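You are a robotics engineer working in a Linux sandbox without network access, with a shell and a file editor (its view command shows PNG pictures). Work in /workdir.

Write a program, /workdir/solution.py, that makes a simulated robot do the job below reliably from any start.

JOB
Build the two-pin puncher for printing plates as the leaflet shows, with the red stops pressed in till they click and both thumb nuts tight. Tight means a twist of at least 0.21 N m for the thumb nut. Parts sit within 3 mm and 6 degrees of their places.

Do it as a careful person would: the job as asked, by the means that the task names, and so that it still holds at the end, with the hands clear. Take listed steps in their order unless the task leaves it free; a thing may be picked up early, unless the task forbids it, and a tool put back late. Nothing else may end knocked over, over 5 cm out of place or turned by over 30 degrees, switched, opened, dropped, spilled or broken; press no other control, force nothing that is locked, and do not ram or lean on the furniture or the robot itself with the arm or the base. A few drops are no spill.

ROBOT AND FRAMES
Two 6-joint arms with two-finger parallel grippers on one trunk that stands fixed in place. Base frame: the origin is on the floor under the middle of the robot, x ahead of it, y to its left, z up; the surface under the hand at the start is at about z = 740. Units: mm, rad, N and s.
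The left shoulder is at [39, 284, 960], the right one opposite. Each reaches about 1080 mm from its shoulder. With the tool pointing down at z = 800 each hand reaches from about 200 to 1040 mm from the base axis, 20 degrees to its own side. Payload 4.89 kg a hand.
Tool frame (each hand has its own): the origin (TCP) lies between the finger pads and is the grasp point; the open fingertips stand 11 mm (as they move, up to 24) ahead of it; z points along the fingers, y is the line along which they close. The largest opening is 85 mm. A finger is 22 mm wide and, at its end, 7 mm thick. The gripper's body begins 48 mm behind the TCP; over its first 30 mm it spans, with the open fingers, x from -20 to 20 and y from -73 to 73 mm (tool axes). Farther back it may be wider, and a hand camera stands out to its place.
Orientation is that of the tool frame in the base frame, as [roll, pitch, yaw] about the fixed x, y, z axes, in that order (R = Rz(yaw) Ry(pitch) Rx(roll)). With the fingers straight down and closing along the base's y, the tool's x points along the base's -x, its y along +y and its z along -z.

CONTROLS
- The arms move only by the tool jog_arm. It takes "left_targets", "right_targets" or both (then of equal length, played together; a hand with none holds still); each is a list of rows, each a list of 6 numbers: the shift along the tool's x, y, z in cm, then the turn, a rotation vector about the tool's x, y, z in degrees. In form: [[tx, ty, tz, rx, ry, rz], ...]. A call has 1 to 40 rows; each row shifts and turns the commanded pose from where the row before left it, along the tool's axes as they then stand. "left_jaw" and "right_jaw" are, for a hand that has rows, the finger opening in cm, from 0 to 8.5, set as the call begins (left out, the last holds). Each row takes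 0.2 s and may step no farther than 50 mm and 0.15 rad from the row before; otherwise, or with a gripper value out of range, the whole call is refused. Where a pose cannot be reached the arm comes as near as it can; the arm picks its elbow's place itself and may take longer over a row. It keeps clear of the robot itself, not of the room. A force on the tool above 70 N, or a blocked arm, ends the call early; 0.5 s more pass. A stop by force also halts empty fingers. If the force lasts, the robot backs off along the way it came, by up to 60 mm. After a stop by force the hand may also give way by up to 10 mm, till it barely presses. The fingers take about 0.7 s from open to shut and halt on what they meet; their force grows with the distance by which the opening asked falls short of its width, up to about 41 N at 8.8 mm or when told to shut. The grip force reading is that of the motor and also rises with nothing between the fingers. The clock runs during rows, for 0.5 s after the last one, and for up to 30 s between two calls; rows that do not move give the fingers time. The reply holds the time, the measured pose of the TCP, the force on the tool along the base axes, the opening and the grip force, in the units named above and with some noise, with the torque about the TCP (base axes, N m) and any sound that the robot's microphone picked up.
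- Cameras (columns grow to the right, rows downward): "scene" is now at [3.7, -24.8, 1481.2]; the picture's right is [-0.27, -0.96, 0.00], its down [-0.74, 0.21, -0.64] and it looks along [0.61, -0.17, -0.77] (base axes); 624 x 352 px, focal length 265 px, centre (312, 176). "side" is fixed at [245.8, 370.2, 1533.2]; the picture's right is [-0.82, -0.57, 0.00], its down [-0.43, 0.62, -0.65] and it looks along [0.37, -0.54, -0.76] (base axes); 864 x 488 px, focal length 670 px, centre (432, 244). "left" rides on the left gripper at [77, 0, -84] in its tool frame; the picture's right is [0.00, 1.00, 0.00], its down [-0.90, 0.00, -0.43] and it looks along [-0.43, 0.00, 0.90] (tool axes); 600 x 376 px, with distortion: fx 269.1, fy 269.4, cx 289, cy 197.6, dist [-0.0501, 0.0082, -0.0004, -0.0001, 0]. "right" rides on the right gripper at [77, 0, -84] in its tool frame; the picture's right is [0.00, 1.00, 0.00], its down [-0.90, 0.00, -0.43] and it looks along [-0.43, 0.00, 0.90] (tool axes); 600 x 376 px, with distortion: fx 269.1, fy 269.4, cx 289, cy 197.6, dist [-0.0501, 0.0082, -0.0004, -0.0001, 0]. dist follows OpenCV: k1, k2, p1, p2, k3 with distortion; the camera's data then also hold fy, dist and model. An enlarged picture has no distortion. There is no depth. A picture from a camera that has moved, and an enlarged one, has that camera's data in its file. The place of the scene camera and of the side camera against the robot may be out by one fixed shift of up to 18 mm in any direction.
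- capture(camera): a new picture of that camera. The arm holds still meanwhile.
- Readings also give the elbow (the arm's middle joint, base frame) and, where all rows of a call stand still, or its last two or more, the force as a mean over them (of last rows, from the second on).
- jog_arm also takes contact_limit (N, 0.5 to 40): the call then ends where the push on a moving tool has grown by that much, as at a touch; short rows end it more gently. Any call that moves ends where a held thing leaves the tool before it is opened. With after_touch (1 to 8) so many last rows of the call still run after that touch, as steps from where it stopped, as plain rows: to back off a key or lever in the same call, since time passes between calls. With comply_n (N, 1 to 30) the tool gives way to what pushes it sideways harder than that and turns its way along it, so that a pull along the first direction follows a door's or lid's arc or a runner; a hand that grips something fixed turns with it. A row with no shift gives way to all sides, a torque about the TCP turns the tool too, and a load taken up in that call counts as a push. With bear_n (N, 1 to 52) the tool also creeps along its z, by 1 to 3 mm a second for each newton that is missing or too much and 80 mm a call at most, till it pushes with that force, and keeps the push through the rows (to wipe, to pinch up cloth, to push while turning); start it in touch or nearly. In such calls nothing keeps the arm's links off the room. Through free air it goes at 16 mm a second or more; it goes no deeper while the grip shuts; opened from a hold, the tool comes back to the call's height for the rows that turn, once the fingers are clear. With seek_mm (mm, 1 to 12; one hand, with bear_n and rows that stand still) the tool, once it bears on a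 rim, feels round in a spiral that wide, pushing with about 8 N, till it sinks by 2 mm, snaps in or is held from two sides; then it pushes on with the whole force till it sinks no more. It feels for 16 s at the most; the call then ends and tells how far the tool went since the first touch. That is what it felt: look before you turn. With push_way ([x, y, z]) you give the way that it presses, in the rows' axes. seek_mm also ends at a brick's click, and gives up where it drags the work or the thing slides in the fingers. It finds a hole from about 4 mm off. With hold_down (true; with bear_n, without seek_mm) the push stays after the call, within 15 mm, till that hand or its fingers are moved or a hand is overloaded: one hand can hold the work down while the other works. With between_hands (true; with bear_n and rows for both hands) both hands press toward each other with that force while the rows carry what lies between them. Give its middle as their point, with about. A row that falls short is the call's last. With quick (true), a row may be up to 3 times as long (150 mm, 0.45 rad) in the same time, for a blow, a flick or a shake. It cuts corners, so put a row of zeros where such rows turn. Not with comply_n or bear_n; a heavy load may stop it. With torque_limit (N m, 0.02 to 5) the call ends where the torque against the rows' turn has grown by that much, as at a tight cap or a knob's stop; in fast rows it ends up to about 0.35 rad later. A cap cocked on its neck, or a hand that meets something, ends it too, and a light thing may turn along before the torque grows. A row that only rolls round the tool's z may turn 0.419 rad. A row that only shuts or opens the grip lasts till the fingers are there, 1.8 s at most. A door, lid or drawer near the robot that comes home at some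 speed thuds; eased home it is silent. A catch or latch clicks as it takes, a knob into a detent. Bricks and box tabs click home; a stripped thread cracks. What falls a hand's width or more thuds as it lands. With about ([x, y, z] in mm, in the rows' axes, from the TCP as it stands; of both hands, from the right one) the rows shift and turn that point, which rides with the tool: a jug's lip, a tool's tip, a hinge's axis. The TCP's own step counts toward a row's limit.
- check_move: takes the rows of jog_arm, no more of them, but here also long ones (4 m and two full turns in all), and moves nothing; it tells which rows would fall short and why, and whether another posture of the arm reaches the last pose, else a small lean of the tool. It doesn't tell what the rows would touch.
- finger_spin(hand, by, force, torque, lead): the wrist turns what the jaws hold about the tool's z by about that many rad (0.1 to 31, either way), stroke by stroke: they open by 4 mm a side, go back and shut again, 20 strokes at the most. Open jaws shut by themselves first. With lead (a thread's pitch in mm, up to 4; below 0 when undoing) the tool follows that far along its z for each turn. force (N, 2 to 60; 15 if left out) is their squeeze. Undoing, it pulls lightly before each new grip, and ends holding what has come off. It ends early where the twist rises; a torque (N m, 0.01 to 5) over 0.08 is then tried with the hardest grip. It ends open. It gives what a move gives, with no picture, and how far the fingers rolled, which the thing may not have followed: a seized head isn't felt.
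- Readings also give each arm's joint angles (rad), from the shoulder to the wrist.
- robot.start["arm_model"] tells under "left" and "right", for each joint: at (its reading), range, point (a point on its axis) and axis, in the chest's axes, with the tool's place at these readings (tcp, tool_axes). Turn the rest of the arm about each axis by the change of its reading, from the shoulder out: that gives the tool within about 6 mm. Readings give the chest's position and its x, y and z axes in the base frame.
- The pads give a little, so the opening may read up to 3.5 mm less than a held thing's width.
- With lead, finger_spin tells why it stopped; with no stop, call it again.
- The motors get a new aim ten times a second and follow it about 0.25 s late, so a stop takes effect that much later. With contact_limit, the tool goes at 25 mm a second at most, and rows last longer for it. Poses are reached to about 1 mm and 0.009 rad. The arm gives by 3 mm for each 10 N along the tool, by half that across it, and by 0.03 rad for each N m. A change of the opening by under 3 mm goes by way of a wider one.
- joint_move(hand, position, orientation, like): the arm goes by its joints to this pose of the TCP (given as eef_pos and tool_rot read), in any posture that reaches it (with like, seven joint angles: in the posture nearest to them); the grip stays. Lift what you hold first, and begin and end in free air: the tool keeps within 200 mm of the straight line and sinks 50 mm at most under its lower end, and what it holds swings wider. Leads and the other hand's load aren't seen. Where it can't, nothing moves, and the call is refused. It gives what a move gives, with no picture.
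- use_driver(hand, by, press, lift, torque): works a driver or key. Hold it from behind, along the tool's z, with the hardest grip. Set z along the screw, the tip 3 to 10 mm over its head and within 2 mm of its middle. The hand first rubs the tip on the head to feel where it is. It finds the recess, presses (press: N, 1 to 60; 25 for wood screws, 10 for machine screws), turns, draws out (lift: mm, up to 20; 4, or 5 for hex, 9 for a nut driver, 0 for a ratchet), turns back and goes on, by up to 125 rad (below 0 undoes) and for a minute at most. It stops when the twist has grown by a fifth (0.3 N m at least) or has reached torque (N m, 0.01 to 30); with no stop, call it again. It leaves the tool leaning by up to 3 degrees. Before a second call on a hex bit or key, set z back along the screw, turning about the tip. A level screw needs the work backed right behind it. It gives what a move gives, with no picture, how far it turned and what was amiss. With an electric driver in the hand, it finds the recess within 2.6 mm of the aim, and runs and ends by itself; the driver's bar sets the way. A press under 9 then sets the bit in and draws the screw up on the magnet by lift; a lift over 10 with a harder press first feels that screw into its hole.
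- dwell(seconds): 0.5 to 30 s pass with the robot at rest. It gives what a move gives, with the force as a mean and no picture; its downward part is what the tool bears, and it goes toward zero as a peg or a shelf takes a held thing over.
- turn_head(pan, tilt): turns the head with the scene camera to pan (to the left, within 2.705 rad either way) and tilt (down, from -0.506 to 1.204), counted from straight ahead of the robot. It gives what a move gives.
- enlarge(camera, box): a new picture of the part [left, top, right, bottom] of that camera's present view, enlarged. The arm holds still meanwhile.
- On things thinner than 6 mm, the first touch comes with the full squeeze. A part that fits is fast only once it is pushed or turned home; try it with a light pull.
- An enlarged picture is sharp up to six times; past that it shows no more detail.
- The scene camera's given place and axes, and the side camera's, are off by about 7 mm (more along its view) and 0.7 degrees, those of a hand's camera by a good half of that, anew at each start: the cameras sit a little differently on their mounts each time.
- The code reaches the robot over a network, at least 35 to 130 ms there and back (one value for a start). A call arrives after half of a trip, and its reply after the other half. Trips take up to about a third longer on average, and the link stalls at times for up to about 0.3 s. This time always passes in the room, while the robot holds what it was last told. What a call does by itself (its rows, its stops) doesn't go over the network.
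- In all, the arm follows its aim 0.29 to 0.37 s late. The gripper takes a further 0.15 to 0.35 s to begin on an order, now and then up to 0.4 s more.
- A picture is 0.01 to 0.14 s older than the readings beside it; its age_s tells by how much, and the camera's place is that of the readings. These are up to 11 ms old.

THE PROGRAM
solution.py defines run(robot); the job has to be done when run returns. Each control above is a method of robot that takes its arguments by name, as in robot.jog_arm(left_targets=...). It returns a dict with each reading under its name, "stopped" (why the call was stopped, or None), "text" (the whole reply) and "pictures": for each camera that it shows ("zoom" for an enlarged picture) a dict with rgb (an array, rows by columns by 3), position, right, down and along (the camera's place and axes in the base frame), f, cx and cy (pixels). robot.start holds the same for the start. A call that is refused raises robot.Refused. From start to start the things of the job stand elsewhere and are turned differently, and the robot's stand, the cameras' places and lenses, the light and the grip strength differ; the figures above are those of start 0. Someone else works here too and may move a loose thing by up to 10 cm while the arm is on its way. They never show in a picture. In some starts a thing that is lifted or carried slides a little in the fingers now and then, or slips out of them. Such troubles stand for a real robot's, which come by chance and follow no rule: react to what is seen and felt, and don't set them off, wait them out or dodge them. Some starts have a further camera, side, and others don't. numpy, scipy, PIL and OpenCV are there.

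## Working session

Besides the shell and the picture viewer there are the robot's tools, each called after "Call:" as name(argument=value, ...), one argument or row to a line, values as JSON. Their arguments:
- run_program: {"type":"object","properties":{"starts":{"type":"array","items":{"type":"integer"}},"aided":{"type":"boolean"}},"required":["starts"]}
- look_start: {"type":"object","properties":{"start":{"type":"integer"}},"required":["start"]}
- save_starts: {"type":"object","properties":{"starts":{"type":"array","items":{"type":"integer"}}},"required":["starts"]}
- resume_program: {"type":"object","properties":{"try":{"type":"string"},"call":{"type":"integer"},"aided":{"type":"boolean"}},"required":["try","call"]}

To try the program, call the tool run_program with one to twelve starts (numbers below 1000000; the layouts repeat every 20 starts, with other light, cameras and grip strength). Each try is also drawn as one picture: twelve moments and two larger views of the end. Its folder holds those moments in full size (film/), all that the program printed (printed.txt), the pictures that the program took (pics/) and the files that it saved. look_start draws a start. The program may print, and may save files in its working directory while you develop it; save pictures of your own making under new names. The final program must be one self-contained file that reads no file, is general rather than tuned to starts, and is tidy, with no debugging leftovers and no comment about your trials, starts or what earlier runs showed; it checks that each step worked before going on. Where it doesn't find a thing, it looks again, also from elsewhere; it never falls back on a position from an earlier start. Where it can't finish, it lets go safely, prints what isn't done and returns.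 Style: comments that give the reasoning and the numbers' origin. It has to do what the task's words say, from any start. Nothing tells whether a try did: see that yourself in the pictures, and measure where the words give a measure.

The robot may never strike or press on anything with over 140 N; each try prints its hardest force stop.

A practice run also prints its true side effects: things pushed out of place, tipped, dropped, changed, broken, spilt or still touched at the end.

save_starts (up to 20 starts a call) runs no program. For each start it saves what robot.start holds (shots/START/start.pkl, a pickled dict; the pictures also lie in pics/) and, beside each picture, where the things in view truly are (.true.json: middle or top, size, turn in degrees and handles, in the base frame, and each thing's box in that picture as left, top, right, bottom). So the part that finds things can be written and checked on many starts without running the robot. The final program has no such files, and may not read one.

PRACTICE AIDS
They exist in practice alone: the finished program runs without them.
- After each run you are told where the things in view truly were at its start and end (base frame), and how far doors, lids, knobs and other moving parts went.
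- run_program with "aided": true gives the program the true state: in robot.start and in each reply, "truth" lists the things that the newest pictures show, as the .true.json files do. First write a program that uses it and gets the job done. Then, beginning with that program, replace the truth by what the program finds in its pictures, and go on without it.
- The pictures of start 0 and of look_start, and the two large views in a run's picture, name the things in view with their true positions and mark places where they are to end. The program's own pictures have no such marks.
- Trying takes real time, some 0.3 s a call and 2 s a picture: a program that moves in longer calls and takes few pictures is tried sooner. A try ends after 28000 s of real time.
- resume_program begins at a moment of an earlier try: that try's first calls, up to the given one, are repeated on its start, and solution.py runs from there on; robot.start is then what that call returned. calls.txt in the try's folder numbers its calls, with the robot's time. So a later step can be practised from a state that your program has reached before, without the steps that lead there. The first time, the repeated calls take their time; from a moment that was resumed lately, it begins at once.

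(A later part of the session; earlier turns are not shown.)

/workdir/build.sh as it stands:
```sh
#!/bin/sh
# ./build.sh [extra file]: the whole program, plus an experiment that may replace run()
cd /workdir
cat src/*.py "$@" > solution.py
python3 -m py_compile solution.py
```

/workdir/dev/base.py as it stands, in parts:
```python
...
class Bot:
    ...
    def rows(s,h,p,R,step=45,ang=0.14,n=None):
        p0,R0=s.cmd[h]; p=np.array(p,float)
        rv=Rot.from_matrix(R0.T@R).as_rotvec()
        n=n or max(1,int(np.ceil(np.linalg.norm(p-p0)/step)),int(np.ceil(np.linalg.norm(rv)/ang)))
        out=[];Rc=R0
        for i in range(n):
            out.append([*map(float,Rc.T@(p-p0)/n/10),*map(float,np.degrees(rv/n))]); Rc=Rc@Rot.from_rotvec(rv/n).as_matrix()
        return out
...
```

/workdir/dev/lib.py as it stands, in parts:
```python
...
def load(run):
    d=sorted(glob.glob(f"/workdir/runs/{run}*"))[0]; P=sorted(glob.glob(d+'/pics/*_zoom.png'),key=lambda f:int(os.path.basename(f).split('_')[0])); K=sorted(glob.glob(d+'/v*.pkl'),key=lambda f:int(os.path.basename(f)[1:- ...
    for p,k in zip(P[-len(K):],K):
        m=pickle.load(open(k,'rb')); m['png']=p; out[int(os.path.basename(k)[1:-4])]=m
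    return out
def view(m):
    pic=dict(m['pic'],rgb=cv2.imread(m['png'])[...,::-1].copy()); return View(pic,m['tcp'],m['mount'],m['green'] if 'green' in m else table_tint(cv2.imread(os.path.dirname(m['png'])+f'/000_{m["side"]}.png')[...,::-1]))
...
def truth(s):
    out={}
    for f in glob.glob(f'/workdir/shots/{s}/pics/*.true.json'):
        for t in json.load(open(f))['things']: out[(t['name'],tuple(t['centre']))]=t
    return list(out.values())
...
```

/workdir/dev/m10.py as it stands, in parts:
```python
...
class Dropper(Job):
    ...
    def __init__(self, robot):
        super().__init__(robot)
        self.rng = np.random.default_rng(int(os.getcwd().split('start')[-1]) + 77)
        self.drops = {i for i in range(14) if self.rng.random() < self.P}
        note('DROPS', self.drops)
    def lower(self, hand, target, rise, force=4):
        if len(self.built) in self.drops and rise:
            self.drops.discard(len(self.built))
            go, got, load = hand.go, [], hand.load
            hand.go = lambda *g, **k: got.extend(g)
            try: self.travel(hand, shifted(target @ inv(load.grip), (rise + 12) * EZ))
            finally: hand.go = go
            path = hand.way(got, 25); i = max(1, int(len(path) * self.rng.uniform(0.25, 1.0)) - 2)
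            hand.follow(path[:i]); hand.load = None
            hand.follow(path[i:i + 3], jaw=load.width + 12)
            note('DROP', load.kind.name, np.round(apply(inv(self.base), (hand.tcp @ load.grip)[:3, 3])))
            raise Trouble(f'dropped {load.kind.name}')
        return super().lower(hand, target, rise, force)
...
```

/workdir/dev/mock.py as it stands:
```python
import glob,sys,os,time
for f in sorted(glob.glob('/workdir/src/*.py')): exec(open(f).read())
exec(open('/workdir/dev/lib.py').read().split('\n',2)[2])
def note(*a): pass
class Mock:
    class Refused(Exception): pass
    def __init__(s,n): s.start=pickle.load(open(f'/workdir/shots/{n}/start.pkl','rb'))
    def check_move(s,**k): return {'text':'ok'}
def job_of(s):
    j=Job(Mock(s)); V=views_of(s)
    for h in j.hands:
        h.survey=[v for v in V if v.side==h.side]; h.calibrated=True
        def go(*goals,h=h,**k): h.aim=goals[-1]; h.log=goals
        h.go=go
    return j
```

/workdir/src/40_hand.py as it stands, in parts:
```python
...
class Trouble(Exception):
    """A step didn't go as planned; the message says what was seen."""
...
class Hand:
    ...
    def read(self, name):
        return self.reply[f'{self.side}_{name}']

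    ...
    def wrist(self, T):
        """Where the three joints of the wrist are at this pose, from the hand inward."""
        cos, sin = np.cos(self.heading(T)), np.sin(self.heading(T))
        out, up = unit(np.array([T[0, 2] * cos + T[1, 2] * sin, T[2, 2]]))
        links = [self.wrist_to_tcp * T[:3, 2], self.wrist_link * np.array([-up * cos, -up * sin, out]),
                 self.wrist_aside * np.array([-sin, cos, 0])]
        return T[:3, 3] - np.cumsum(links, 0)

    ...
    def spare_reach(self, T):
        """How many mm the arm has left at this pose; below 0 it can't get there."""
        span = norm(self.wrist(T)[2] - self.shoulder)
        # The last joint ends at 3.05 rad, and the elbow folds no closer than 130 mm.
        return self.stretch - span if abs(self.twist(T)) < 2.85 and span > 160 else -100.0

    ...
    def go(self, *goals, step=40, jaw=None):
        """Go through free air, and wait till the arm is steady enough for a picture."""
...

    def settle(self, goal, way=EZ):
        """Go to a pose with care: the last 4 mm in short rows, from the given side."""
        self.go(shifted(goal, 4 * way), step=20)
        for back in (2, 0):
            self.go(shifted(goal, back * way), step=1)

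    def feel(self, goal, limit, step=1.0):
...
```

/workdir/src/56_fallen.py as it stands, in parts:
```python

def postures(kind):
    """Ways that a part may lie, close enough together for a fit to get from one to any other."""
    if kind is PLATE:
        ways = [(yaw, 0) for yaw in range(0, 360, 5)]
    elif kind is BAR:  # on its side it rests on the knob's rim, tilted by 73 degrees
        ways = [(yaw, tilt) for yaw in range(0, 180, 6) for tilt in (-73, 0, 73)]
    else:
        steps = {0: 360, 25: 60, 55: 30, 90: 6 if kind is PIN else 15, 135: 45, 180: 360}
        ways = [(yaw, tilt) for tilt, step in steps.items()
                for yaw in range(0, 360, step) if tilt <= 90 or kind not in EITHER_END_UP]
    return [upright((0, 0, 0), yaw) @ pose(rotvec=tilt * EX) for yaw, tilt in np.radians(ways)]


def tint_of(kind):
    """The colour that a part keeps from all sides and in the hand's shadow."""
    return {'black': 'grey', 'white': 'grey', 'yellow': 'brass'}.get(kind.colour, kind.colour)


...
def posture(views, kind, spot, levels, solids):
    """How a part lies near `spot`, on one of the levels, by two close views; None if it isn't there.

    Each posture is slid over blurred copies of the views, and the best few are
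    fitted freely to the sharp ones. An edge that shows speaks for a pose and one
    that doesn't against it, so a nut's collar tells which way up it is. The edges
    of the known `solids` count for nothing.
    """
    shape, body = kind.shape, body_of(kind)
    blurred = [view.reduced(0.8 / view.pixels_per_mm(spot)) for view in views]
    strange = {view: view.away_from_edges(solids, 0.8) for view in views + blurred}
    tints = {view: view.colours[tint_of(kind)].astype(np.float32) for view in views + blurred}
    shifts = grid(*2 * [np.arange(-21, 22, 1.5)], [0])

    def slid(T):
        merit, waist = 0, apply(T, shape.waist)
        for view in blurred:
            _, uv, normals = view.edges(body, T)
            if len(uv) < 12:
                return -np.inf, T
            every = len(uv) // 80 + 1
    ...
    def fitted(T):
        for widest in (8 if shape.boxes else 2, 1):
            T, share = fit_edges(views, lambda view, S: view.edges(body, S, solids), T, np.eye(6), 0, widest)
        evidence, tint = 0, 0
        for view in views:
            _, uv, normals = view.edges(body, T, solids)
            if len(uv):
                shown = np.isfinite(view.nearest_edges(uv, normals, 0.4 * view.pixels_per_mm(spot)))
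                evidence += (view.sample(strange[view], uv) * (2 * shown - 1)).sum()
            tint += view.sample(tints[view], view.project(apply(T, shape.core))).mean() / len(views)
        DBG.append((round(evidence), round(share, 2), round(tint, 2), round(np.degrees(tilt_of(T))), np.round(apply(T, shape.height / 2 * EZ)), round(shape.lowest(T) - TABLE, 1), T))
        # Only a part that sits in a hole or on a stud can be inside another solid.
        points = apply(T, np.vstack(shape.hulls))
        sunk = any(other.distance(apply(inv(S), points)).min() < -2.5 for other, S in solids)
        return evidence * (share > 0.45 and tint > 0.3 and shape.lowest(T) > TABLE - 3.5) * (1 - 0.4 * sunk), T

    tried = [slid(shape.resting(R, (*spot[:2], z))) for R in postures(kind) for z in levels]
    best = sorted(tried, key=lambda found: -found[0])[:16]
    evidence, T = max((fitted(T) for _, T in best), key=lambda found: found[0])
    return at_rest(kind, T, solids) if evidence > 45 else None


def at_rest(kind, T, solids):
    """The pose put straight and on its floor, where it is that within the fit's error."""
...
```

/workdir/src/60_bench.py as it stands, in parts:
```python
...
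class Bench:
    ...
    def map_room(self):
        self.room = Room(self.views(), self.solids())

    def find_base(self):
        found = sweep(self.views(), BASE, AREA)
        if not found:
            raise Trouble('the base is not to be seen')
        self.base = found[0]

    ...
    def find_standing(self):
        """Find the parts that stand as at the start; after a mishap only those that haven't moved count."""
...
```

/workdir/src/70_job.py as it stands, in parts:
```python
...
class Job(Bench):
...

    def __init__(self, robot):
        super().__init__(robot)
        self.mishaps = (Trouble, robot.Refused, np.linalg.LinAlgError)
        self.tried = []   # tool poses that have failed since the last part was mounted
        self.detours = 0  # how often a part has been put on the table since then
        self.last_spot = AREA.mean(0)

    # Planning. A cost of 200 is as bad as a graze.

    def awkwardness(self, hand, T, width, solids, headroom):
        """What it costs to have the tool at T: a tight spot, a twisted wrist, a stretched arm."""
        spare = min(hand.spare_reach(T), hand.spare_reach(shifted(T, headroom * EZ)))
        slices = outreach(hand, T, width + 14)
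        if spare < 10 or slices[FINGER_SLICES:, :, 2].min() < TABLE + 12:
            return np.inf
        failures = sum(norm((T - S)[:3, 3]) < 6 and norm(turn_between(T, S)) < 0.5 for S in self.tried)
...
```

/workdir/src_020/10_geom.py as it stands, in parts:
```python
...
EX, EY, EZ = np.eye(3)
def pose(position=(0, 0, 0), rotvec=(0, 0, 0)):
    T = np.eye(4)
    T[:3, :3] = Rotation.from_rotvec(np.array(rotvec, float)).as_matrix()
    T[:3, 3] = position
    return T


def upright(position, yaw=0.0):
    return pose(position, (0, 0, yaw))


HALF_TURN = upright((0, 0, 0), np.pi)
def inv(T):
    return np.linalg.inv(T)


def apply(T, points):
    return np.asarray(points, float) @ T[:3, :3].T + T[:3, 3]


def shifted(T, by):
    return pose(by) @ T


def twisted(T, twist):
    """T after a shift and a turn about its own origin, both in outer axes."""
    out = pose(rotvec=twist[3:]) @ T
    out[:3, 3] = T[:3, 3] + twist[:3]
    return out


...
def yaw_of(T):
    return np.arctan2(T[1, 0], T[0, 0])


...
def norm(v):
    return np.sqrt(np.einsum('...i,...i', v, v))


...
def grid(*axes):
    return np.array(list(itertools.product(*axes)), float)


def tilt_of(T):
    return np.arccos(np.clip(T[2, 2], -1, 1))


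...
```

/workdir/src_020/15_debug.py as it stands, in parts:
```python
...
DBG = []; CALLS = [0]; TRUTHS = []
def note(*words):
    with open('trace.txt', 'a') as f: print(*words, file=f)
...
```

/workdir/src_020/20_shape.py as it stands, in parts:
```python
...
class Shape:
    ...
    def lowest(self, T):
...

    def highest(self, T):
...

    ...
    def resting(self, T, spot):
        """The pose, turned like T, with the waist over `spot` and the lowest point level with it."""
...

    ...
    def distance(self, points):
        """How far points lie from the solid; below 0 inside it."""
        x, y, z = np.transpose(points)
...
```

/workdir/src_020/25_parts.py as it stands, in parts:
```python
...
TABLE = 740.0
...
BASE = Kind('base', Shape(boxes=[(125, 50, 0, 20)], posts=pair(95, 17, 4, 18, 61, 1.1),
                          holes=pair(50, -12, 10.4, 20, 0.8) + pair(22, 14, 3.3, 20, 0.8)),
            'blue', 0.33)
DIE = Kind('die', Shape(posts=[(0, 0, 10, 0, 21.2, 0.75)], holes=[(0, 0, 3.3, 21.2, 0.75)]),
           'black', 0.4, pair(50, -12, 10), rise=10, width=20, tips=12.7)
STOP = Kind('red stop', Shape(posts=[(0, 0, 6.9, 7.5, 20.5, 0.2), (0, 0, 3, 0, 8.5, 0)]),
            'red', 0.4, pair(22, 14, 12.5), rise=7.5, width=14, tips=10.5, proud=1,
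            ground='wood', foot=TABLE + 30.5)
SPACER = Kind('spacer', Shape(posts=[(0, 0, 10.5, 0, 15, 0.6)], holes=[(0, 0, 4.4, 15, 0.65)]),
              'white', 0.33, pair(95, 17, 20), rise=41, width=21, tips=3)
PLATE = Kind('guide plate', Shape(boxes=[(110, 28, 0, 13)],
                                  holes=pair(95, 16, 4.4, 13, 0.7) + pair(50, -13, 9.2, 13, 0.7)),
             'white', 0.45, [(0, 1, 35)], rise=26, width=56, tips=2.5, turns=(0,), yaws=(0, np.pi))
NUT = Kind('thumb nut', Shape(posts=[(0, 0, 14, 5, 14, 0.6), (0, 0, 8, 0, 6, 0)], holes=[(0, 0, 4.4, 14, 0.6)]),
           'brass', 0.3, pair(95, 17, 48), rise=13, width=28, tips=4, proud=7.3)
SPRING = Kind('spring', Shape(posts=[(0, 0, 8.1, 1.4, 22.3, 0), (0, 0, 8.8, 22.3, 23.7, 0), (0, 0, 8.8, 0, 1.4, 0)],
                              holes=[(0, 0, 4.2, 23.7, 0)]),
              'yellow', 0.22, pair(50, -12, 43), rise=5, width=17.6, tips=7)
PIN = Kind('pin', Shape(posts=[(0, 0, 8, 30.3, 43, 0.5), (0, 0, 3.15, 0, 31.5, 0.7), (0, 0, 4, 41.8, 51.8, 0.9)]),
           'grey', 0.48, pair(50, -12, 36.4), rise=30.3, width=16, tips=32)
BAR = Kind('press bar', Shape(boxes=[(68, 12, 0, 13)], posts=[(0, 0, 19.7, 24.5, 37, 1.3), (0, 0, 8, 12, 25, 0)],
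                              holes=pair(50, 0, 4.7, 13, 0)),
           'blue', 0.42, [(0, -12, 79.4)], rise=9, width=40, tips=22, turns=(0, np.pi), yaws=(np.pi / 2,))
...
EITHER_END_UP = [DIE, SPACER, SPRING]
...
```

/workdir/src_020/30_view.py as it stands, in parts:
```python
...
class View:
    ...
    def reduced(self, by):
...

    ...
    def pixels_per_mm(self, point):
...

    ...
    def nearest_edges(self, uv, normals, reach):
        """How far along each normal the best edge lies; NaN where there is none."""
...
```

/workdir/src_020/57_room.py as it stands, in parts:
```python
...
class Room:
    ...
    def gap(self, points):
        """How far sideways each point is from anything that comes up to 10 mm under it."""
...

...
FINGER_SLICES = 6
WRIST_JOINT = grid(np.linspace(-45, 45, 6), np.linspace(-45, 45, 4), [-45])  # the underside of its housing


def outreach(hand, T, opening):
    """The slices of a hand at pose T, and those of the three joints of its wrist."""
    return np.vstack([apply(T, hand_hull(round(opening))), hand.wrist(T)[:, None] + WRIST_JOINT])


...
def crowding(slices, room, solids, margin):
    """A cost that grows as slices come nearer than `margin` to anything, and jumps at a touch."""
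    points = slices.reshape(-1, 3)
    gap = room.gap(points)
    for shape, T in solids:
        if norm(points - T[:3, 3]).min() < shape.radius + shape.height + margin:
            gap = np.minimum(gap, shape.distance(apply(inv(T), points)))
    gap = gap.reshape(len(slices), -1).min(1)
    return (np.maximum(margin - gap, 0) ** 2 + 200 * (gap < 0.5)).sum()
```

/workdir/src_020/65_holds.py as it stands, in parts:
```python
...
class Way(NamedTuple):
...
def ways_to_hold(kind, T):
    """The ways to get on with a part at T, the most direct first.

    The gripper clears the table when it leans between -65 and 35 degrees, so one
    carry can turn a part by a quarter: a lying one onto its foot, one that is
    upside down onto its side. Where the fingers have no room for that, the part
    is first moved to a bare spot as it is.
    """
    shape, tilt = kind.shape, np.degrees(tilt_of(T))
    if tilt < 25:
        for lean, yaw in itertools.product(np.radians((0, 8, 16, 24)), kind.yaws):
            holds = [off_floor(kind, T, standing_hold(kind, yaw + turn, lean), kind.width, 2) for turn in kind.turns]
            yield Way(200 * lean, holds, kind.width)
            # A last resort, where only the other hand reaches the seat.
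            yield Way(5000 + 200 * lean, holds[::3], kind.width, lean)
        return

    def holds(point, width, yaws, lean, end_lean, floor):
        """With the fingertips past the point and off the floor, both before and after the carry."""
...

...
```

```bash
cd /workdir && python3 - <<'E'
import re
p='src/56_fallen.py'; s=open(p).read()
a=s.index('def postures'); b=s.index('def tint_of')
s=s[:a]+'''def postures(kind, propped):
    """Ways that a part may lie, close enough together for a fit to get from one to any other.

    Each is a yaw and a tilt about the part's x and y axes. A long part lies
    askew only if it is `propped` on something.
    """
    if kind.shape.boxes:
        # On its side the bar rests on the knob's rim, tilted by 73 degrees.
        rolls, pitches = ((0,), (-14, -7, 7, 14)) if kind is PLATE else ((-73, 0, 73), (-36, -18, 18, 36))
        tilts = [(roll, 0) for roll in rolls]
        if propped:
            tilts += [(-28, 0), (28, 0), *itertools.product(rolls, pitches)]
        ways = [(yaw, *tilt) for yaw in range(0, 180, 5) for tilt in tilts]
    else:
        steps = {0: 360, 25: 60, 55: 30, 90: 6 if kind is PIN else 15, 135: 45, 180: 360}
        ways = [(yaw, tilt, 0) for tilt, step in steps.items()
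                for yaw in range(0, 360, step) if tilt <= 90 or kind not in EITHER_END_UP]
    return [pose(rotvec=turn) for turn in Rotation.from_euler('ZYX', np.array(ways)[:, [0, 2, 1]], True).as_rotvec()]


'''+s[b:]
s=s.replace('''    blurred = [view.reduced(0.8 / view.pixels_per_mm(spot)) for view in views]
''','''    grain = max(1.0, shape.radius / 30)  # a long part is sought more coarsely and further afield
    blurred = [view.reduced(0.8 / grain / view.pixels_per_mm(spot)) for view in views]
''')
s=s.replace("shifts = grid(*2 * [np.arange(-21, 22, 1.5)], [0])","shifts = grain * grid(*2 * [np.arange(-21, 22, 1.5)], [0])")
s=s.replace("""shown = np.isfinite(view.nearest_edges(uv, normals, 0.4 * view.pixels_per_mm(spot)))""","""shown = np.isfinite(view.nearest_edges(uv, normals, max(1.0, 0.4 * view.pixels_per_mm(spot))))""")
s=s.replace("""    tried = [slid(shape.resting(R, (*spot[:2], z))) for R in postures(kind) for z in levels]
    best = sorted(tried, key=lambda found: -found[0])[:16]
    evidence, T = max((fitted(T) for _, T in best), key=lambda found: found[0])
""","""    tried = [slid(shape.resting(R, (*spot[:2], z)))
             for R in postures(kind, len(levels) > 1) for z in levels[::2 if shape.boxes else 1]]
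    best = [T for _, T in sorted(tried, key=lambda found: -found[0])[:16]]
    if kind is PLATE:  # only its holes tell its two ends apart
        best += [T @ HALF_TURN for T in best]
    evidence, T = max(map(fitted, best), key=lambda found: found[0])
""")
open(p,'w').write(s)
E
cat > dev/f3.py <<'E'
exec(open('/workdir/dev/lib.py').read())
import time
KINDS={'punch die':DIE,'back stop':STOP,'spacer':SPACER}
def test(run,ks,kind,spot,built):
    M=load(run); views=[view(M[k]) for k in ks]
    tr={t['name']:t for k in M for t in (M[k]['truth'] or []) if k<=ks[-1]}
    b=tr['punch base']; B=upright((*b['centre'][:2],740),np.radians(b['yaw']))
    solids=[(BASE.shape,B)]+[(k.shape,B@pose(s)) for k in built for s in k.seats]
    spot=np.array(spot,float); radius=kind.shape.radius
    top = max([kind.foot] + [shape.highest(T) for shape, T in solids if shape.distance(apply(inv(T), [(*spot[:2], T[2, 3] + 5)]))[0] < radius + 20])
    t=time.time(); DBG.clear(); T=posture(views,kind,spot,np.arange(TABLE, min(top, TABLE + 85) + 6, 10),solids)
    print(run,ks,round(time.time()-t),None if T is None else (np.round(apply(T,kind.shape.height/2*EZ),1),round(np.degrees(tilt_of(T))),round(np.degrees(yaw_of(T)))),[(d[0],float(d[1]),d[3]) for d in sorted(DBG,key=lambda d:-d[0])[:8]], (tr[kind.name]['centre'],tr[kind.name]['yaw']))
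if __name__=='__main__':
    bl=[DIE,STOP,SPACER]
    for ks,spot in (((635,637),(538,-276,770)),((639,641),(562,-272,750)),((643,645),(638,-336,750)),((647,649),(674,-348,760)),((651,653),(536,-345,781))):
        test('021_start14',ks,PLATE,spot,bl)
    for ks,spot in (((683,685),(854,14,746)),((687,689),(854,68,750)),((691,693),(830,64,780))):
        test('021_start8',ks,PLATE,spot,bl)
    for ks,spot in (((797,799),(780,-90,770)),((865,867),(785,-90,770)),((869,871),(774,-44,760))):
        test('021_start3',ks,BAR,spot,bl+[PLATE,NUT,SPRING,PIN])
E
python3 dev/f3.py
```

```text
021_start14 (635, 637) 24 (array([ 595.1, -302.7,  758.1]), 25, -37) [(821, 0.88, 25), (819, 0.88, 25), (-199, 0.48, 13), (-256, 0.37, 25), (-260, 0.43, 5), (-285, 0.41, 3), (-359, 0.36, 8), (-364, 0.37, 17)] ([595.0, -303.0, 758.0], -37.0)
021_start14 (639, 641) 22 (array([ 595.2, -302.8,  758. ]), 25, -37) [(819, 0.89, 25), (819, 0.89, 25), (78, 0.59, 28), (2, 0.5, 13), (-54, 0.55, 7), (-94, 0.5, 7), (-133, 0.5, 14), (-194, 0.48, 1)] ([595.0, -303.0, 758.0], -37.0)
021_start14 (643, 645) 22 (array([ 594.6, -304. ,  762.5]), 25, -36) [(252, 0.66, 25), (209, 0.61, 25), (202, 0.69, 10), (173, 0.73, 16), (103, 0.65, 14), (52, 0.64, 7), (-123, 0.42, 0), (-135, 0.47, 16)] ([595.0, -303.0, 758.0], -37.0)
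021_start14 (647, 649) 21 (array([ 595.7, -303.1,  757.7]), 25, -37) [(660, 0.9, 25), (660, 0.89, 25), (140, 0.67, 17), (-44, 0.51, 2), (-57, 0.58, 8), (-84, 0.47, 9), (-103, 0.51, 6), (-141, 0.55, 10)] ([595.0, -303.0, 758.0], -37.0)
021_start14 (651, 653) 21 (array([ 595. , -302.6,  757.9]), 25, -37) [(961, 0.9, 25), (961, 0.9, 25), (961, 0.9, 25), (73, 0.59, 5), (-91, 0.12, 31), (-97, 0.53, 7), (-196, 0.43, 12), (-200, 0.48, 14)] ([595.0, -303.0, 758.0], -37.0)
021_start8 (683, 685) 20 (array([855.1,  13.9, 746.5]), 0, -89) [(854, 0.89, 0), (854, 0.89, 0), (852, 0.89, 0), (413, 0.74, 9), (328, 0.69, 9), (127, 0.6, 31), (-34, 0.55, 14), (-90, 0.36, 33)] ([856.0, 14.0, 746.0], -90.0)
021_start8 (687, 689) 21 None [(-278, 0.43, 5), (-356, 0.4, 26), (-367, 0.41, 15), (-395, 0.42, 19), (-414, 0.38, 6), (-426, 0.4, 26), (-430, 0.34, 8), (-432, 0.38, 28)] ([856.0, 14.0, 746.0], -90.0)
021_start8 (691, 693) 23 None [(-342, 0.42, 13), (-384, 0.38, 15), (-406, 0.37, 28), (-410, 0.36, 14), (-429, 0.37, 6), (-431, 0.38, 6), (-453, 0.35, 15), (-522, 0.3, 3)] ([856.0, 14.0, 746.0], -90.0)
021_start3 (797, 799) 8 (array([770.6, -92.2, 757.4]), 73, 97) [(595, 0.85, 73), (595, 0.85, 73), (155, 0.7, 74), (132, 0.66, 72), (-116, 0.4, 78), (-249, 0.44, 87), (-365, 0.26, 71), (-367, 0.32, 19)] ([769.0, -92.0, 757.0], 98.0)
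021_start3 (865, 867) 9 (array([770.5, -92.1, 757.1]), 73, 97) [(694, 0.88, 73), (692, 0.88, 73), (-224, 0.47, 82), (-253, 0.45, 86), (-320, 0.35, 87), (-327, 0.37, 77), (-331, 0.33, 70), (-355, 0.32, 75)] ([769.0, -92.0, 757.0], 98.0)
021_start3 (869, 871) 9 (array([770.4, -92.6, 757.1]), 73, 97) [(594, 0.85, 73), (594, 0.85, 73), (594, 0.85, 73), (-138, 0.26, 76), (-263, 0.44, 81), (-293, 0.22, 78), (-372, 0.33, 69), (-379, 0.3, 12)] ([769.0, -92.0, 757.0], 98.0)
```

```bash
cd /workdir && python3 - <<'E'
def sub(p,a,b):
    s=open(p).read(); assert s.count(a)==1,(p,a,s.count(a)); open(p,'w').write(s.replace(a,b))
p='src/56_fallen.py'
sub(p,"""        return evidence * (share > 0.45 and tint > 0.3 and shape.lowest(T) > TABLE - 3.5) * (1 - 0.4 * sunk), T
""","""        likely = share > (0.7 if shape.boxes else 0.45) and tint > 0.3 and shape.lowest(T) > TABLE - 3.5
        return (evidence * (1 - 0.4 * sunk) if likely else min(evidence, 0)), T
""")
sub(p,"""    evidence, T = max(map(fitted, best), key=lambda found: found[0])
    return at_rest(kind, T, solids) if evidence > 45 else None
""","""    found = sorted(map(fitted, best), key=lambda found: found[0])[-3:]
    # A fit that began far off may need a second go.
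    evidence, T = max(found + [fitted(T) for _, T in found], key=lambda found: found[0])
    return at_rest(kind, T, solids) if evidence > 45 * grain else None
""")
p='src/65_holds.py'
sub(p,"    if tilt < 25:\n","    if tilt < 25 or kind is PLATE:  # the plate is always taken square, however it leans\n")
p='src/57_room.py'
sub(p,"""WRIST_JOINT = grid(np.linspace(-45, 45, 6), np.linspace(-45, 45, 4), [-45])  # the underside of its housing
""","""# The undersides of the wrist's three housings; the last is the forearm's end, which needs twice the room.
WRIST_JOINTS = np.array([size * grid(np.linspace(-1, 1, 6), np.linspace(-1, 1, 4), [-1]) for size in (45, 50, 85)])
""")
sub(p,"hand.wrist(T)[:, None] + WRIST_JOINT]","hand.wrist(T)[:, None] + WRIST_JOINTS]")
sub(p,"200 * (gap < 0.5)","600 * (gap < 0.5)")
p='src/70_job.py'
sub(p,"# Planning. A cost of 200 is as bad as a graze.","# Planning. A cost of 250 is that of a detour by way of the table, 600 that of a graze.")
p='src/40_hand.py'
sub(p,"""        self.go(shifted(goal, 4 * way), step=20)
        for back in (2, 0):
            self.go(shifted(goal, back * way), step=1)
""","""        for above, step in ((4, 20), (2, 1), (0, 1)):
            self.go(shifted(goal, above * EZ), step=step)
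            if norm(self.read('contact_force')) > 8:  # the heaviest part weighs 4 N
                raise Trouble(f'the {self.side} hand touches something on its way down')
""")
sub(p,'''    def settle(self, goal, way=EZ):
        """Go to a pose with care: the last 4 mm in short rows, from the given side."""''','''    def settle(self, goal):
        """Come down to a pose with care, the last 4 mm in short rows."""''')
E
grep -n "settle(" src/*.py | cut -c1-120; python3 dev/f3.py | cut -c1-150; cat dev/p2.py
```

```text
src/40_hand.py:192:    def settle(self, goal):
src/70_job.py:112:        hand.settle(shifted(grip, (over - 8) * EZ))
src/70_job.py:137:        hand.settle(shifted(goal, (rise + 3) * EZ))
src/70_job.py:236:        hand.settle(shifted(touch, 5 * EZ))
src/70_job.py:264:            hand.settle(shifted(grip, height * EZ))
021_start14 (635, 637) 29 (array([ 595.1, -302.7,  758.1]), 25, -37) [(821, 0.88, 25), (821, 0.88, 25), (821, 0.88, 25), (819, 0.88, 25), (-172, 0.51,
021_start14 (639, 641) 37 (array([ 595.2, -302.8,  758. ]), 25, -37) [(819, 0.89, 25), (819, 0.89, 25), (819, 0.89, 25), (819, 0.89, 25), (819, 0.89, 
021_start14 (643, 645) 38 (array([ 595.6, -303. ,  757.6]), 25, -37) [(798, 0.94, 25), (798, 0.94, 25), (798, 0.94, 25), (252, 0.66, 25), (209, 0.61, 
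021_start14 (647, 649) 37 (array([ 595.7, -303.1,  757.7]), 25, -37) [(660, 0.9, 25), (660, 0.89, 25), (660, 0.9, 25), (660, 0.89, 25), (660, 0.9, 25)
021_start14 (651, 653) 29 (array([ 595. , -302.6,  757.9]), 25, -37) [(961, 0.9, 25), (961, 0.9, 25), (961, 0.9, 25), (961, 0.9, 25), (961, 0.9, 25), 
021_start8 (683, 685) 26 (array([855.1,  13.9, 746.5]), 0, -89) [(858, 0.89, 0), (858, 0.89, 0), (854, 0.89, 0), (854, 0.89, 0), (854, 0.89, 0), (852,
021_start8 (687, 689) 27 None [(-275, 0.43, 5), (-278, 0.43, 5), (-356, 0.4, 26), (-367, 0.41, 15), (-395, 0.42, 19), (-410, 0.39, 17), (-410, 0.39, 2
021_start8 (691, 693) 26 None [(-274, 0.44, 19), (-284, 0.4, 12), (-342, 0.42, 13), (-384, 0.38, 15), (-406, 0.37, 28), (-406, 0.36, 28), (-410, 0.36,
021_start3 (797, 799) 12 (array([770.6, -92.2, 757.4]), 73, 97) [(595, 0.85, 73), (595, 0.85, 73), (595, 0.85, 73), (595, 0.85, 73), (593, 0.85, 73), 
021_start3 (865, 867) 11 (array([770.5, -92.1, 757.1]), 73, 97) [(694, 0.88, 73), (694, 0.88, 73), (692, 0.88, 73), (692, 0.88, 73), (692, 0.88, 73), 
021_start3 (869, 871) 11 (array([770.4, -92.6, 757.1]), 73, 97) [(596, 0.85, 73), (594, 0.85, 73), (594, 0.85, 73), (594, 0.85, 73), (594, 0.85, 73), 
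exec(open('/workdir/dev/mock.py').read())
class FL:
    hull=Load.hull
def dry(j,kind,out):
    m=j.plan(kind); h=m.hand
    j.travel(h,shifted(m.start@m.hold,25*EZ),m.way.width+14); h.aim=shifted(m.start@m.hold,12*EZ); j.loose.remove(m.part)
    L=FL(); L.kind=kind; L.grip=inv(m.hold); h.load=L; h.reply=dict(h.reply); h.reply[h.side+'_grip_width']=m.way.width
    j.travel(h,shifted(m.target@m.hold,(kind.rise+12)*EZ)); z=[(T@L.grip)[2,3]-TABLE for T in h.log[:-1]]; h.load=None
    out.append(f'{len(z)}:{np.median(z):.0f}/{max(z):.0f}')
    return m
if __name__=='__main__':
  for s in map(int,sys.argv[1:]):
    t=time.process_time(); j=job_of(s); j.find_base(); j.map_room(); j.find_standing(); out=[]
    def note(*a):
        if a[0].startswith('====='): w=a[0].split(' cost ');out.append(w[0][6:].split()[-2][:4]+w[0].split()[-1][0]+w[1].split()[0]+('L'+w[1].split()[2] if w[1].split()[2]!='0' else ''))
        if a[0]=='FASTEN': out.append(f'F{a[3]}')
    for kind in LEAFLET_ORDER:
        while j.wanted(kind):
            m=dry(j,kind,out); p=Part(kind,inv(j.base)@m.target); j.built.append(p)
            if kind is NUT: j.stance(p,standing_hold(NUT,0),28,2.7); j.tried=[]
            assert j.vantage(m.hand,apply(j.base,(0,0,20)))
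    print(s,round(time.process_time()-t),j.block is not None,' '.join(out),flush=True)
```

```bash
cd /workdir && (python3 dev/p2.py 0 1 2 3 4 5 6 7 8 9 > /tmp/p2a.txt 2>&1 & python3 dev/p2.py 10 11 12 13 14 15 16 17 18 19 > /tmp/p2b.txt 2>&1; wait); cat /tmp/p2a.txt /tmp/p2b.txt | sed -E 's/ [0-9]+:[0-9]+\/[0-9]+//g' | cut -c1-200
```

```text
0 22 True diel6 diel7 stopl51 stopl51 spacl5 spacl5 platr16 nutr0 F145 nutr1 F145 sprir11 sprir11 pinr2 pinr2 barr9
1 20 True dier6 dier6 stopl56 stopl51 spacl5 spacl8 platl13 nutl0 F144 nutr5 F144 sprir11 sprir11 pinr2 pinl7 barr12
2 23 True diel6 diel8 stopl51 stopl51 spacl5 spacl5 platr11 nutr0 F144 nutr0 F144 sprir11 sprir11 pinr2 pinl7 barl11
3 33 True diel6 diel7 stopl50 stopl52 spacl5 spacl5 platl17 nutl2 F144 nutr5 F144 sprir11 sprir11 pinr2 pinr2 barr1
4 39 True dier6 dier45L8 stopr51 stopr51 spacr5 spacr5 platr9 nutr0 F144 nutr0 F145 sprir11 sprir11 pinr2 pinr2 barr12
5 37 True diel6 diel7 stopl50 stopl51 spacl5 spacl5 platl186L8 nutl0 F144 nutl0 F144 spril11 sprir16 pinl7 pinl2 barr11
6 34 True diel6 diel8 stopl51 stopl52 spacr10 spacl18 platl13 nutl1 F144 nutl4 F144 sprir16 sprir11 pinl7 pinl2 barl8
7 39 True diel6 diel7 stopl51 stopl51 spacl5 spacl7 platr52 nutr0 F144 nutr0 F145 spril16 sprir27 pinl7 pinl3 barr10
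8 30 True dier6 dier7 stopl56 stopl52 spacl5 spacl5 platl52 nutl0 F145 nutr5 F145 sprir11 sprir16 pinl7 pinl2 barr6
9 22 True diel6 diel7 stopl51 stopl53 spacl5 spacr10 platr8 nutr0 F145 nutr0 F144 sprir11 sprir11 pinr2 pinl7 barr12
10 23 True dier6 dier7 stopr50 stopl55 spacl5 spacl5 platr77L16 nutr0 F144 nutr0 F144 sprir11 sprir11 pinr2 pinl7 barr11
11 20 True diel6 dier11 stopl55 stopl51 spacl5 spacl6 platr20 nutr0 F144 nutr0 F144 sprir11 sprir11 pinr2 pinr3 barr6
12 23 True diel6 diel7 stopl51 stopl51 spacl5 spacl5 platl13 nutl1 F145 nutr5 F144 sprir11 sprir11 pinr2 pinr2 barr2
13 39 True dier6 diel15 stopl51 stopl56 spacl5 spacr10 platr10 nutr0 F144 nutr0 F144 sprir11 sprir11 pinl7 pinl8 barr6
14 41 True dier6 dier6 stopl62 stopl85L8 spacl6 spacr92L16 platr3 nutr0 F144 nutr0 F144 sprir11 sprir11 pinr2 pinr2 barr8
15 33 True diel6 diel7 stopl51 stopl51 spacl5 spacr20 platr15 nutr0 F144 nutr0 F145 sprir11 sprir11 pinr2 pinr2 barr6
16 37 True diel6 diel7 stopl51 stopl51 spacl5 spacl5 platl8 nutl0 F144 nutr5 F145 sprir11 sprir11 pinr3 pinl7 barr11
17 39 True dier8 diel16 stopl54 stopl57 spacr10 spacl30 platr958 nutr0 F144 nutr0 F144 sprir11 sprir11 pinl7 pinl6 barr7
18 27 True diel6 diel11 stopl51 stopl54 spacl5 spacl7 platr48 nutr0 F144 nutr0 F144 sprir11 spril16 pinl2 pinl2 barr15
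19 22 True dier6 diel11 stopl51 stopl51 spacl5 spacl9 platl8 nutr5 F144 nutr0 F144 sprir11 sprir11 pinr2 pinr2 barr5
```

```bash
cd /workdir && cat > /tmp/a.py <<'E'
exec(open('/workdir/dev/mock.py').read())
for s in (17,5):
    j=job_of(s); j.find_base(); j.map_room(); j.find_standing()
    j.loose=[p for p in j.loose if p.kind not in (DIE,STOP,SPACER)]
    part=[p for p in j.loose if p.kind is PLATE][0]
    print(s,part.pose[:3,3],np.degrees(yaw_of(part.pose)),[(t['name'],t['centre'],t['size'],t['yaw']) for t in truth(s) if 'leaf' in t['name']])
    for h in j.hands:
      for way in list(ways_to_hold(PLATE,part.pose))[::2]:
        T=part.pose@way.holds[0]; sl=outreach(h,T,70); g=j.room.gap(sl.reshape(-1,3)).reshape(len(sl),-1).min(1)
        g2=np.min([sh.distance(apply(inv(S),sl.reshape(-1,3))) for sh,S in j.solids(part)],0).reshape(len(sl),-1).min(1)
        c=j.awkwardness(h,T,56,j.solids(part),75)
        if c<np.inf: print(h.side,round(way.cost),round(c),round(h.spare_reach(T)),np.round(np.minimum(g,99)).astype(int),np.round(g2.min()))
E
python3 /tmp/a.py; grep "===== guide" runs/020_start17/trace.txt runs/020_start5/trace.txt | cut -c1-200
```

```text
17 [ 902.77 -117.53  740.  ] -90.82630579603948 []
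right 0 950 31 [12 12 -2  2  2  2  8 12 32 68 88 52 72 99 99 99] 57.0
right 0 946 31 [12 12 -2  2  2  2  8 12 32 68 88 58 78 99 99 99] 57.0
right 28 995 43 [12 12 -2  2  2  2  2 12 32 68 88 52 72 99 99 99] 53.0
right 56 1693 54 [12 12 -2  2 -2  2  2 12 32 62 82 42 62 99 99 99] 48.0
right 84 2398 63 [12 12 -2  2 -2 -2  2  8 28 58 78 32 54 89 99 99] 44.0
5 [817.54  74.84 740.  ] 84.42364613926993 []
left 0 940 94 [12 12 -2  2  2  2  8 12 32 68 88 68 88 99 99 99] 111.0
left 0 937 94 [12 12 -2  2  2  2  8 12 32 68 88 40 60 99 99 99] 51.0
left 28 140 81 [12 12  2  8  4  4  8 18 38 68 88 64 82 99 99 99] 93.0
left 28 2394 105 [12 12 -2 -2  2  2 -2  8 28 58 76 38 58 99 99 99] 34.0
left 56 141 67 [12 12  2  8  2  8  8 18 38 72 95 62 82 99 99 96] 77.0
left 56 3794 115 [12 12 -2 -2 -2 -2 -2  8 22 50 68 28 50 93 99 99] 17.0
left 84 97 53 [12 12  2  8  8  8  8 18 38 69 98 52 75 99 99 93] 63.0
left 84 4551 123 [12 12 -2 -2 -2 -2 -2  2 18 42 61 22 47 82 99 99] -0.0
right 0 946 21 [12 12 -2  2  2  2  8 12 32 68 88 68 88 99 99 82] 111.0
right 0 956 21 [12 12 -2  2  2  2  8 12 32 68 88 40 60 99 99 82] 51.0
right 28 140 44 [12 12  2  8  4  4  8 18 38 68 88 64 82 99 99 97] 93.0
right 56 135 65 [12 12  2  8  2  8  8 18 38 72 95 62 82 99 99 98] 77.0
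right 84 85 84 [12 12  2  8  8  8  8 18 38 69 98 52 75 99 99 99] 63.0
runs/020_start17/trace.txt:===== guide plate right cost 557 lean 0 way 0 None w56 twists [1.36 1.45] [ 902.32 -118.27  740.  ] [ 669.18 -117.61  775.  ] spare [31, 245]
runs/020_start5/trace.txt:===== guide plate left cost 138 lean 8 way 28 None w56 twists [ 1.78 -2.45] [818.26  75.38 740.  ] [538.42 165.34 775.  ] spare [81, 361]
```

```bash
cd /workdir && python3 - <<'E'
p='dev/m10.py'; s=open(p).read()
s=s.replace("""        note('DROPS', self.drops)
""","""        self.shift = int(np.random.default_rng(int(os.getcwd().split('start')[-1])).integers(0, 12))
        note('DROPS', self.drops, self.shift)
""").replace("""        if len(self.built) in self.drops and rise:
""","""        if len(self.built) == self.shift and rise:
            self.shift = -1; a = np.random.uniform(0, 6.28); d = np.random.uniform(30, 95)
            B = self.base; self.base = twisted(B, np.r_[d * np.cos(a), d * np.sin(a), 0, 0, 0, np.random.uniform(-.3, .3)])
            target[:] = self.base @ inv(B) @ target
            note('DROP', 'base shift', round(d), round(np.degrees(a)))
        elif len(self.built) in self.drops and rise:
""")
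open(p,'w').write(s)
E
./build.sh dev/m10.py
```

```text
(no output)
```

Call:
run_program(
  starts=[8,14,17,2],
  aided=true,
)

```text
start 8: the program ran to its end; ended at 2298 s after 1163 calls; force stops 0; side effects: none; picture: runs/024_start8/film.png
truly, at the start (base frame, mm): punch base middle [720.0, 60.0, 770.0], turned -90.0 degrees; guide plate middle [869.0, 9.0, 746.0], turned -89.0 degrees; punch die middle [628.0, 27.0, 750.0], turned 117.0 degrees; spacer middle [695.0, 256.0, 747.0], turned -157.0 degrees; die spring middle [806.0, 5.0, 752.0], turned -161.0 degrees; punch pin middle [809.0, 71.0, 766.0], turned 97.0 degrees; punch die middle [612.0, 70.0, 750.0], turned -143.0 degrees; spacer middle [847.0, 194.0, 747.0], turned -15.0 degrees; die spring middle [512.0, -36.0, 752.0], turned -20.0 degrees; punch pin middle [801.0, 166.0, 766.0], turned 139.0 degrees; press bar middle [841.0, -222.0, 760.0], turned 120.0 degrees; back stop middle [831.0, 367.0, 780.0], turned 118.0 degrees; thumb nut middle [757.0, -179.0, 747.0], turned 172.0 degrees; back stop middle [849.0, 332.0, 780.0], turned 118.0 degrees; thumb nut middle [590.0, -21.0, 747.0], turned 55.0 degrees; brown box lid flap middle [570.0, -449.0, 741.0], turned to 0.0 degrees (shut 90.0, open 0.0)
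truly, at the end (base frame, mm): punch base middle [720.0, 60.0, 770.0], turned -90.0 degrees; guide plate middle [849.0, 16.0, 746.0], turned -86.0 degrees; punch die middle [709.0, 110.0, 760.0], turned 63.0 degrees; spacer middle [737.0, 155.0, 767.0], turned -171.0 degrees; die spring middle [799.0, -1.0, 752.0], turned -162.0 degrees; punch pin middle [809.0, 71.0, 766.0], turned 97.0 degrees; punch die middle [708.0, 10.0, 760.0], turned -82.0 degrees; spacer middle [738.0, -35.0, 767.0], turned -45.0 degrees; die spring middle [512.0, -36.0, 752.0], turned -20.0 degrees; punch pin middle [801.0, 166.0, 766.0], turned 139.0 degrees; press bar middle [841.0, -222.0, 760.0], turned 120.0 degrees; back stop middle [734.0, 38.0, 763.0], turned 19.0 degrees; thumb nut middle [757.0, -179.0, 747.0], turned 172.0 degrees; back stop middle [734.0, 82.0, 763.0], turned 83.0 degrees; thumb nut middle [590.0, -21.0, 747.0], turned 55.0 degrees; brown box left back ear middle [451.0, -654.0, 741.0], turned to 0.0 degrees (shut 90.0, open 0.0)
truly, parts that move: brown box lid flap turns from 90 (shut) to 0 (open) degrees: 0 at the start, 0 to 0 on the way, 0 at the end; brown box left back ear turns from 90 (shut) to 0 (open) degrees: 0 at the start, 0 to 0 on the way, 0 at the end; brown box left lid wing turns from 90 (shut) to 0 (open) degrees: 0 at the start, 0 to 0 on the way, 0 at the end; brown box lid turns from 90 (shut) to 0 (open) degrees: 0 at the start, 0 to 0 on the way, 0 at the end; brown box right lid wing turns from 90 (shut) to 0 (open) degrees: 0 at the start, 0 to 0 on the way, 0 at the end
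Looking again: dropped die
Looking again: dropped die
Looking again: dropped red stop
Looking again: dropped red stop
Looking again: dropped guide plate
Looking again: the fingers met something at the guide plate
Looking again: the fingers met something at the guide plate
Looking again: the fingers met something at the guide plate
Looking again: the fingers met something at the guide plate
Looking again: the fingers met something at the guide plate
Not done: mount a guide plate, mount a thumb nut, mount a thumb nut, mount a spring, mount a spring, mount a pin, mount a pin, mount a press bar

start 14: the program ran to its end; ended at 2920 s after 1391 calls; force stops 0; side effects: none; picture: runs/024_start14/film.png
truly, at the start (base frame, mm): punch base middle [536.0, -346.0, 770.0], turned -37.0 degrees; guide plate middle [768.0, -235.0, 746.0], turned 57.0 degrees; punch die middle [746.0, 58.0, 750.0], turned 79.0 degrees; spacer middle [886.0, 84.0, 747.0], turned 107.0 degrees; die spring middle [740.0, -42.0, 752.0], turned 2.0 degrees; punch pin middle [701.0, 95.0, 766.0], turned -10.0 degrees; punch die middle [682.0, -90.0, 750.0], turned -121.0 degrees; spacer middle [707.0, 156.0, 747.0], turned 163.0 degrees; die spring middle [584.0, -109.0, 752.0], turned 60.0 degrees; punch pin middle [507.0, 77.0, 766.0], turned 170.0 degrees; press bar middle [874.0, -484.0, 760.0], turned 148.0 degrees; back stop middle [823.0, 131.0, 780.0], turned 81.0 degrees; thumb nut middle [576.0, 24.0, 747.0], turned -152.0 degrees; back stop middle [817.0, 91.0, 780.0], turned 81.0 degrees; thumb nut middle [718.0, -426.0, 747.0], turned 69.0 degrees; red roller middle [730.0, 260.0, 767.0], turned 0.0 degrees
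truly, at the end (base frame, mm): punch base middle [536.0, -346.0, 770.0], turned -37.0 degrees; guide plate middle [537.0, -345.0, 781.0], turned -37.0 degrees; punch die middle [488.0, -325.0, 760.0], turned -14.0 degrees; spacer middle [470.0, -276.0, 767.0], turned 103.0 degrees; die spring middle [568.0, -385.0, 796.0], turned -35.0 degrees; punch pin middle [489.0, -325.0, 803.0], turned -48.0 degrees; punch die middle [568.0, -385.0, 760.0], turned -150.0 degrees; spacer middle [622.0, -389.0, 767.0], turned 111.0 degrees; die spring middle [489.0, -325.0, 796.0], turned 55.0 degrees; punch pin middle [569.0, -385.0, 803.0], turned 133.0 degrees; press bar middle [529.0, -355.0, 840.0], turned -37.0 degrees; back stop middle [527.0, -322.0, 763.0], turned -179.0 degrees; thumb nut middle [622.0, -389.0, 795.0], turned 146.0 degrees; back stop middle [562.0, -348.0, 763.0], turned -167.0 degrees; thumb nut middle [470.0, -275.0, 795.0], turned -43.0 degrees; brown box left lid wing middle [412.0, -745.0, 741.0], turned to 0.0 degrees (shut 90.0, open 0.0)
truly, parts that move: brown box left lid wing turns from 90 (shut) to 0 (open) degrees: 0 at the start, 0 to 0 on the way, 0 at the end; brown box lid flap turns from 90 (shut) to 0 (open) degrees: 0 at the start, 0 to 0 on the way, 0 at the end
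Looking again: the die is not where it was seen
Looking again: dropped die
Looking again: the die does not go into its seat
Looking again: the right hand touches something on its way down
Looking again: dropped red stop
Looking again: dropped guide plate
Looking again: dropped thumb nut
Looking again: dropped spring
Looking again: dropped press bar
Looking again: the press bar slipped out of the right hand
The puncher is built.

start 17: the program ran to its end; ended at 2998 s after 1527 calls; force stops 0; side effects: none; picture: runs/024_start17/film.png
truly, at the start (base frame, mm): punch base middle [668.0, -118.0, 770.0], turned -82.0 degrees; guide plate middle [902.0, -118.0, 746.0], turned -91.0 degrees; punch die middle [797.0, -7.0, 750.0], turned 162.0 degrees; spacer middle [816.0, -58.0, 747.0], turned -74.0 degrees; die spring middle [793.0, -169.0, 752.0], turned 137.0 degrees; punch pin middle [792.0, 79.0, 766.0], turned 55.0 degrees; punch die middle [690.0, 249.0, 750.0], turned -151.0 degrees; spacer middle [932.0, 204.0, 747.0], turned 105.0 degrees; die spring middle [661.0, -296.0, 752.0], turned 70.0 degrees; punch pin middle [756.0, 244.0, 766.0], turned -104.0 degrees; press bar middle [860.0, -449.0, 760.0], turned 127.0 degrees; back stop middle [876.0, 175.0, 780.0], turned 93.0 degrees; thumb nut middle [561.0, -249.0, 747.0], turned 4.0 degrees; back stop middle [878.0, 135.0, 780.0], turned 93.0 degrees; thumb nut middle [610.0, -355.0, 747.0], turned -93.0 degrees; red roller middle [780.0, 310.0, 767.0], turned 0.0 degrees
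truly, at the end (base frame, mm): punch base middle [670.0, -108.0, 770.0], turned -81.0 degrees; guide plate middle [672.0, -108.0, 781.0], turned -81.0 degrees; punch die middle [651.0, -61.0, 760.0], turned 35.0 degrees; spacer middle [701.0, -199.0, 767.0], turned 93.0 degrees; die spring middle [653.0, -60.0, 796.0], turned 143.0 degrees; punch pin middle [652.0, -60.0, 803.0], turned 41.0 degrees; punch die middle [666.0, -159.0, 760.0], turned -108.0 degrees; spacer middle [673.0, -12.0, 767.0], turned 60.0 degrees; die spring middle [666.0, -160.0, 796.0], turned 81.0 degrees; punch pin middle [667.0, -160.0, 803.0], turned -23.0 degrees; press bar middle [659.0, -109.0, 840.0], turned 98.0 degrees; back stop middle [688.0, -128.0, 763.0], turned 111.0 degrees; thumb nut middle [673.0, -12.0, 795.0], turned -1.0 degrees; back stop middle [681.0, -84.0, 763.0], turned 65.0 degrees; thumb nut middle [702.0, -199.0, 795.0], turned -52.0 degrees; brown box left lid wing middle [462.0, -695.0, 741.0], turned to 0.0 degrees (shut 90.0, open 0.0)
truly, parts that move: brown box left lid wing turns from 90 (shut) to 0 (open) degrees: 0 at the start, 0 to 0 on the way, 0 at the end; brown box lid flap turns from 90 (shut) to 0 (open) degrees: 0 at the start, 0 to 0 on the way, 0 at the end; brown box right lid wing turns from 90 (shut) to 0 (open) degrees: 0 at the start, 0 to 0 on the way, 0 at the end
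Looking again: dropped die
Looking again: dropped red stop
Looking again: dropped spacer
Looking again: dropped spacer
Looking again: the thumb nut is not in its seat
Looking again: dropped thumb nut
Looking again: the thumb nut slipped out of the right hand
Looking again: dropped spring
Looking again: the pin slipped out of the left hand
Looking again: the pin slipped out of the left hand
Looking again: dropped press bar
The puncher is built.

start 2: the program ran to its end; ended at 3513 s after 1780 calls; force stops 0; side effects: none; picture: runs/024_start2/film.png
truly, at the start (base frame, mm): punch base middle [496.0, -40.0, 770.0], turned -137.0 degrees; guide plate middle [670.0, -130.0, 746.0], turned -88.0 degrees; punch die middle [646.0, 224.0, 750.0], turned 121.0 degrees; spacer middle [405.0, 118.0, 747.0], turned 106.0 degrees; die spring middle [541.0, -358.0, 752.0], turned -129.0 degrees; punch pin middle [784.0, 135.0, 766.0], turned -149.0 degrees; punch die middle [645.0, 141.0, 750.0], turned 128.0 degrees; spacer middle [735.0, 4.0, 747.0], turned -126.0 degrees; die spring middle [748.0, -106.0, 752.0], turned 145.0 degrees; punch pin middle [604.0, 143.0, 766.0], turned 39.0 degrees; press bar middle [440.0, -360.0, 760.0], turned 108.0 degrees; back stop middle [712.0, 176.0, 780.0], turned 85.0 degrees; thumb nut middle [585.0, -201.0, 747.0], turned 118.0 degrees; back stop middle [709.0, 136.0, 780.0], turned 85.0 degrees; thumb nut middle [527.0, -196.0, 747.0], turned 31.0 degrees; red roller middle [630.0, 310.0, 767.0], turned 0.0 degrees
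truly, at the end (base frame, mm): punch base middle [496.0, -40.0, 770.0], turned -137.0 degrees; guide plate middle [497.0, -41.0, 781.0], turned -137.0 degrees; punch die middle [452.0, -65.0, 760.0], turned 135.0 degrees; spacer middle [438.0, -118.0, 767.0], turned 107.0 degrees; die spring middle [451.0, -66.0, 796.0], turned -115.0 degrees; punch pin middle [525.0, 3.0, 803.0], turned 31.0 degrees; punch die middle [524.0, 3.0, 760.0], turned 111.0 degrees; spacer middle [577.0, 12.0, 767.0], turned 174.0 degrees; die spring middle [524.0, 3.0, 796.0], turned 145.0 degrees; punch pin middle [451.0, -66.0, 803.0], turned 37.0 degrees; press bar middle [489.0, -32.0, 840.0], turned -137.0 degrees; back stop middle [521.0, -35.0, 763.0], turned 144.0 degrees; thumb nut middle [577.0, 12.0, 795.0], turned 115.0 degrees; back stop middle [489.0, -65.0, 763.0], turned 82.0 degrees; thumb nut middle [438.0, -117.0, 795.0], turned 0.0 degrees; knurled knob middle [553.0, 505.0, 849.0], turned -90.0 degrees
truly, parts that move: brown box left lid wing turns from 90 (shut) to 0 (open) degrees: 0 at the start, 0 to 0 on the way, 0 at the end; brown box lid flap turns from 90 (shut) to 0 (open) degrees: 0 at the start, 0 to 0 on the way, 0 at the end
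Looking again: dropped die
Looking again: no loose die is to be seen
Looking again: dropped red stop
Looking again: the left hand stopped 37 mm short (stopped in row 3 (left hand): the held thing left the tool; the commanded pose is now the measured one)
Looking again: dropped spacer
Looking again: the spacer is not where it was seen
Looking again: dropped spacer
Looking again: dropped guide plate
Looking again: dropped thumb nut
Looking again: dropped thumb nut
Looking again: the right hand touches something on its way down
Looking again: the base is not where it was
Looking again: dropped pin
Looking again: dropped press bar
The puncher is built.
```

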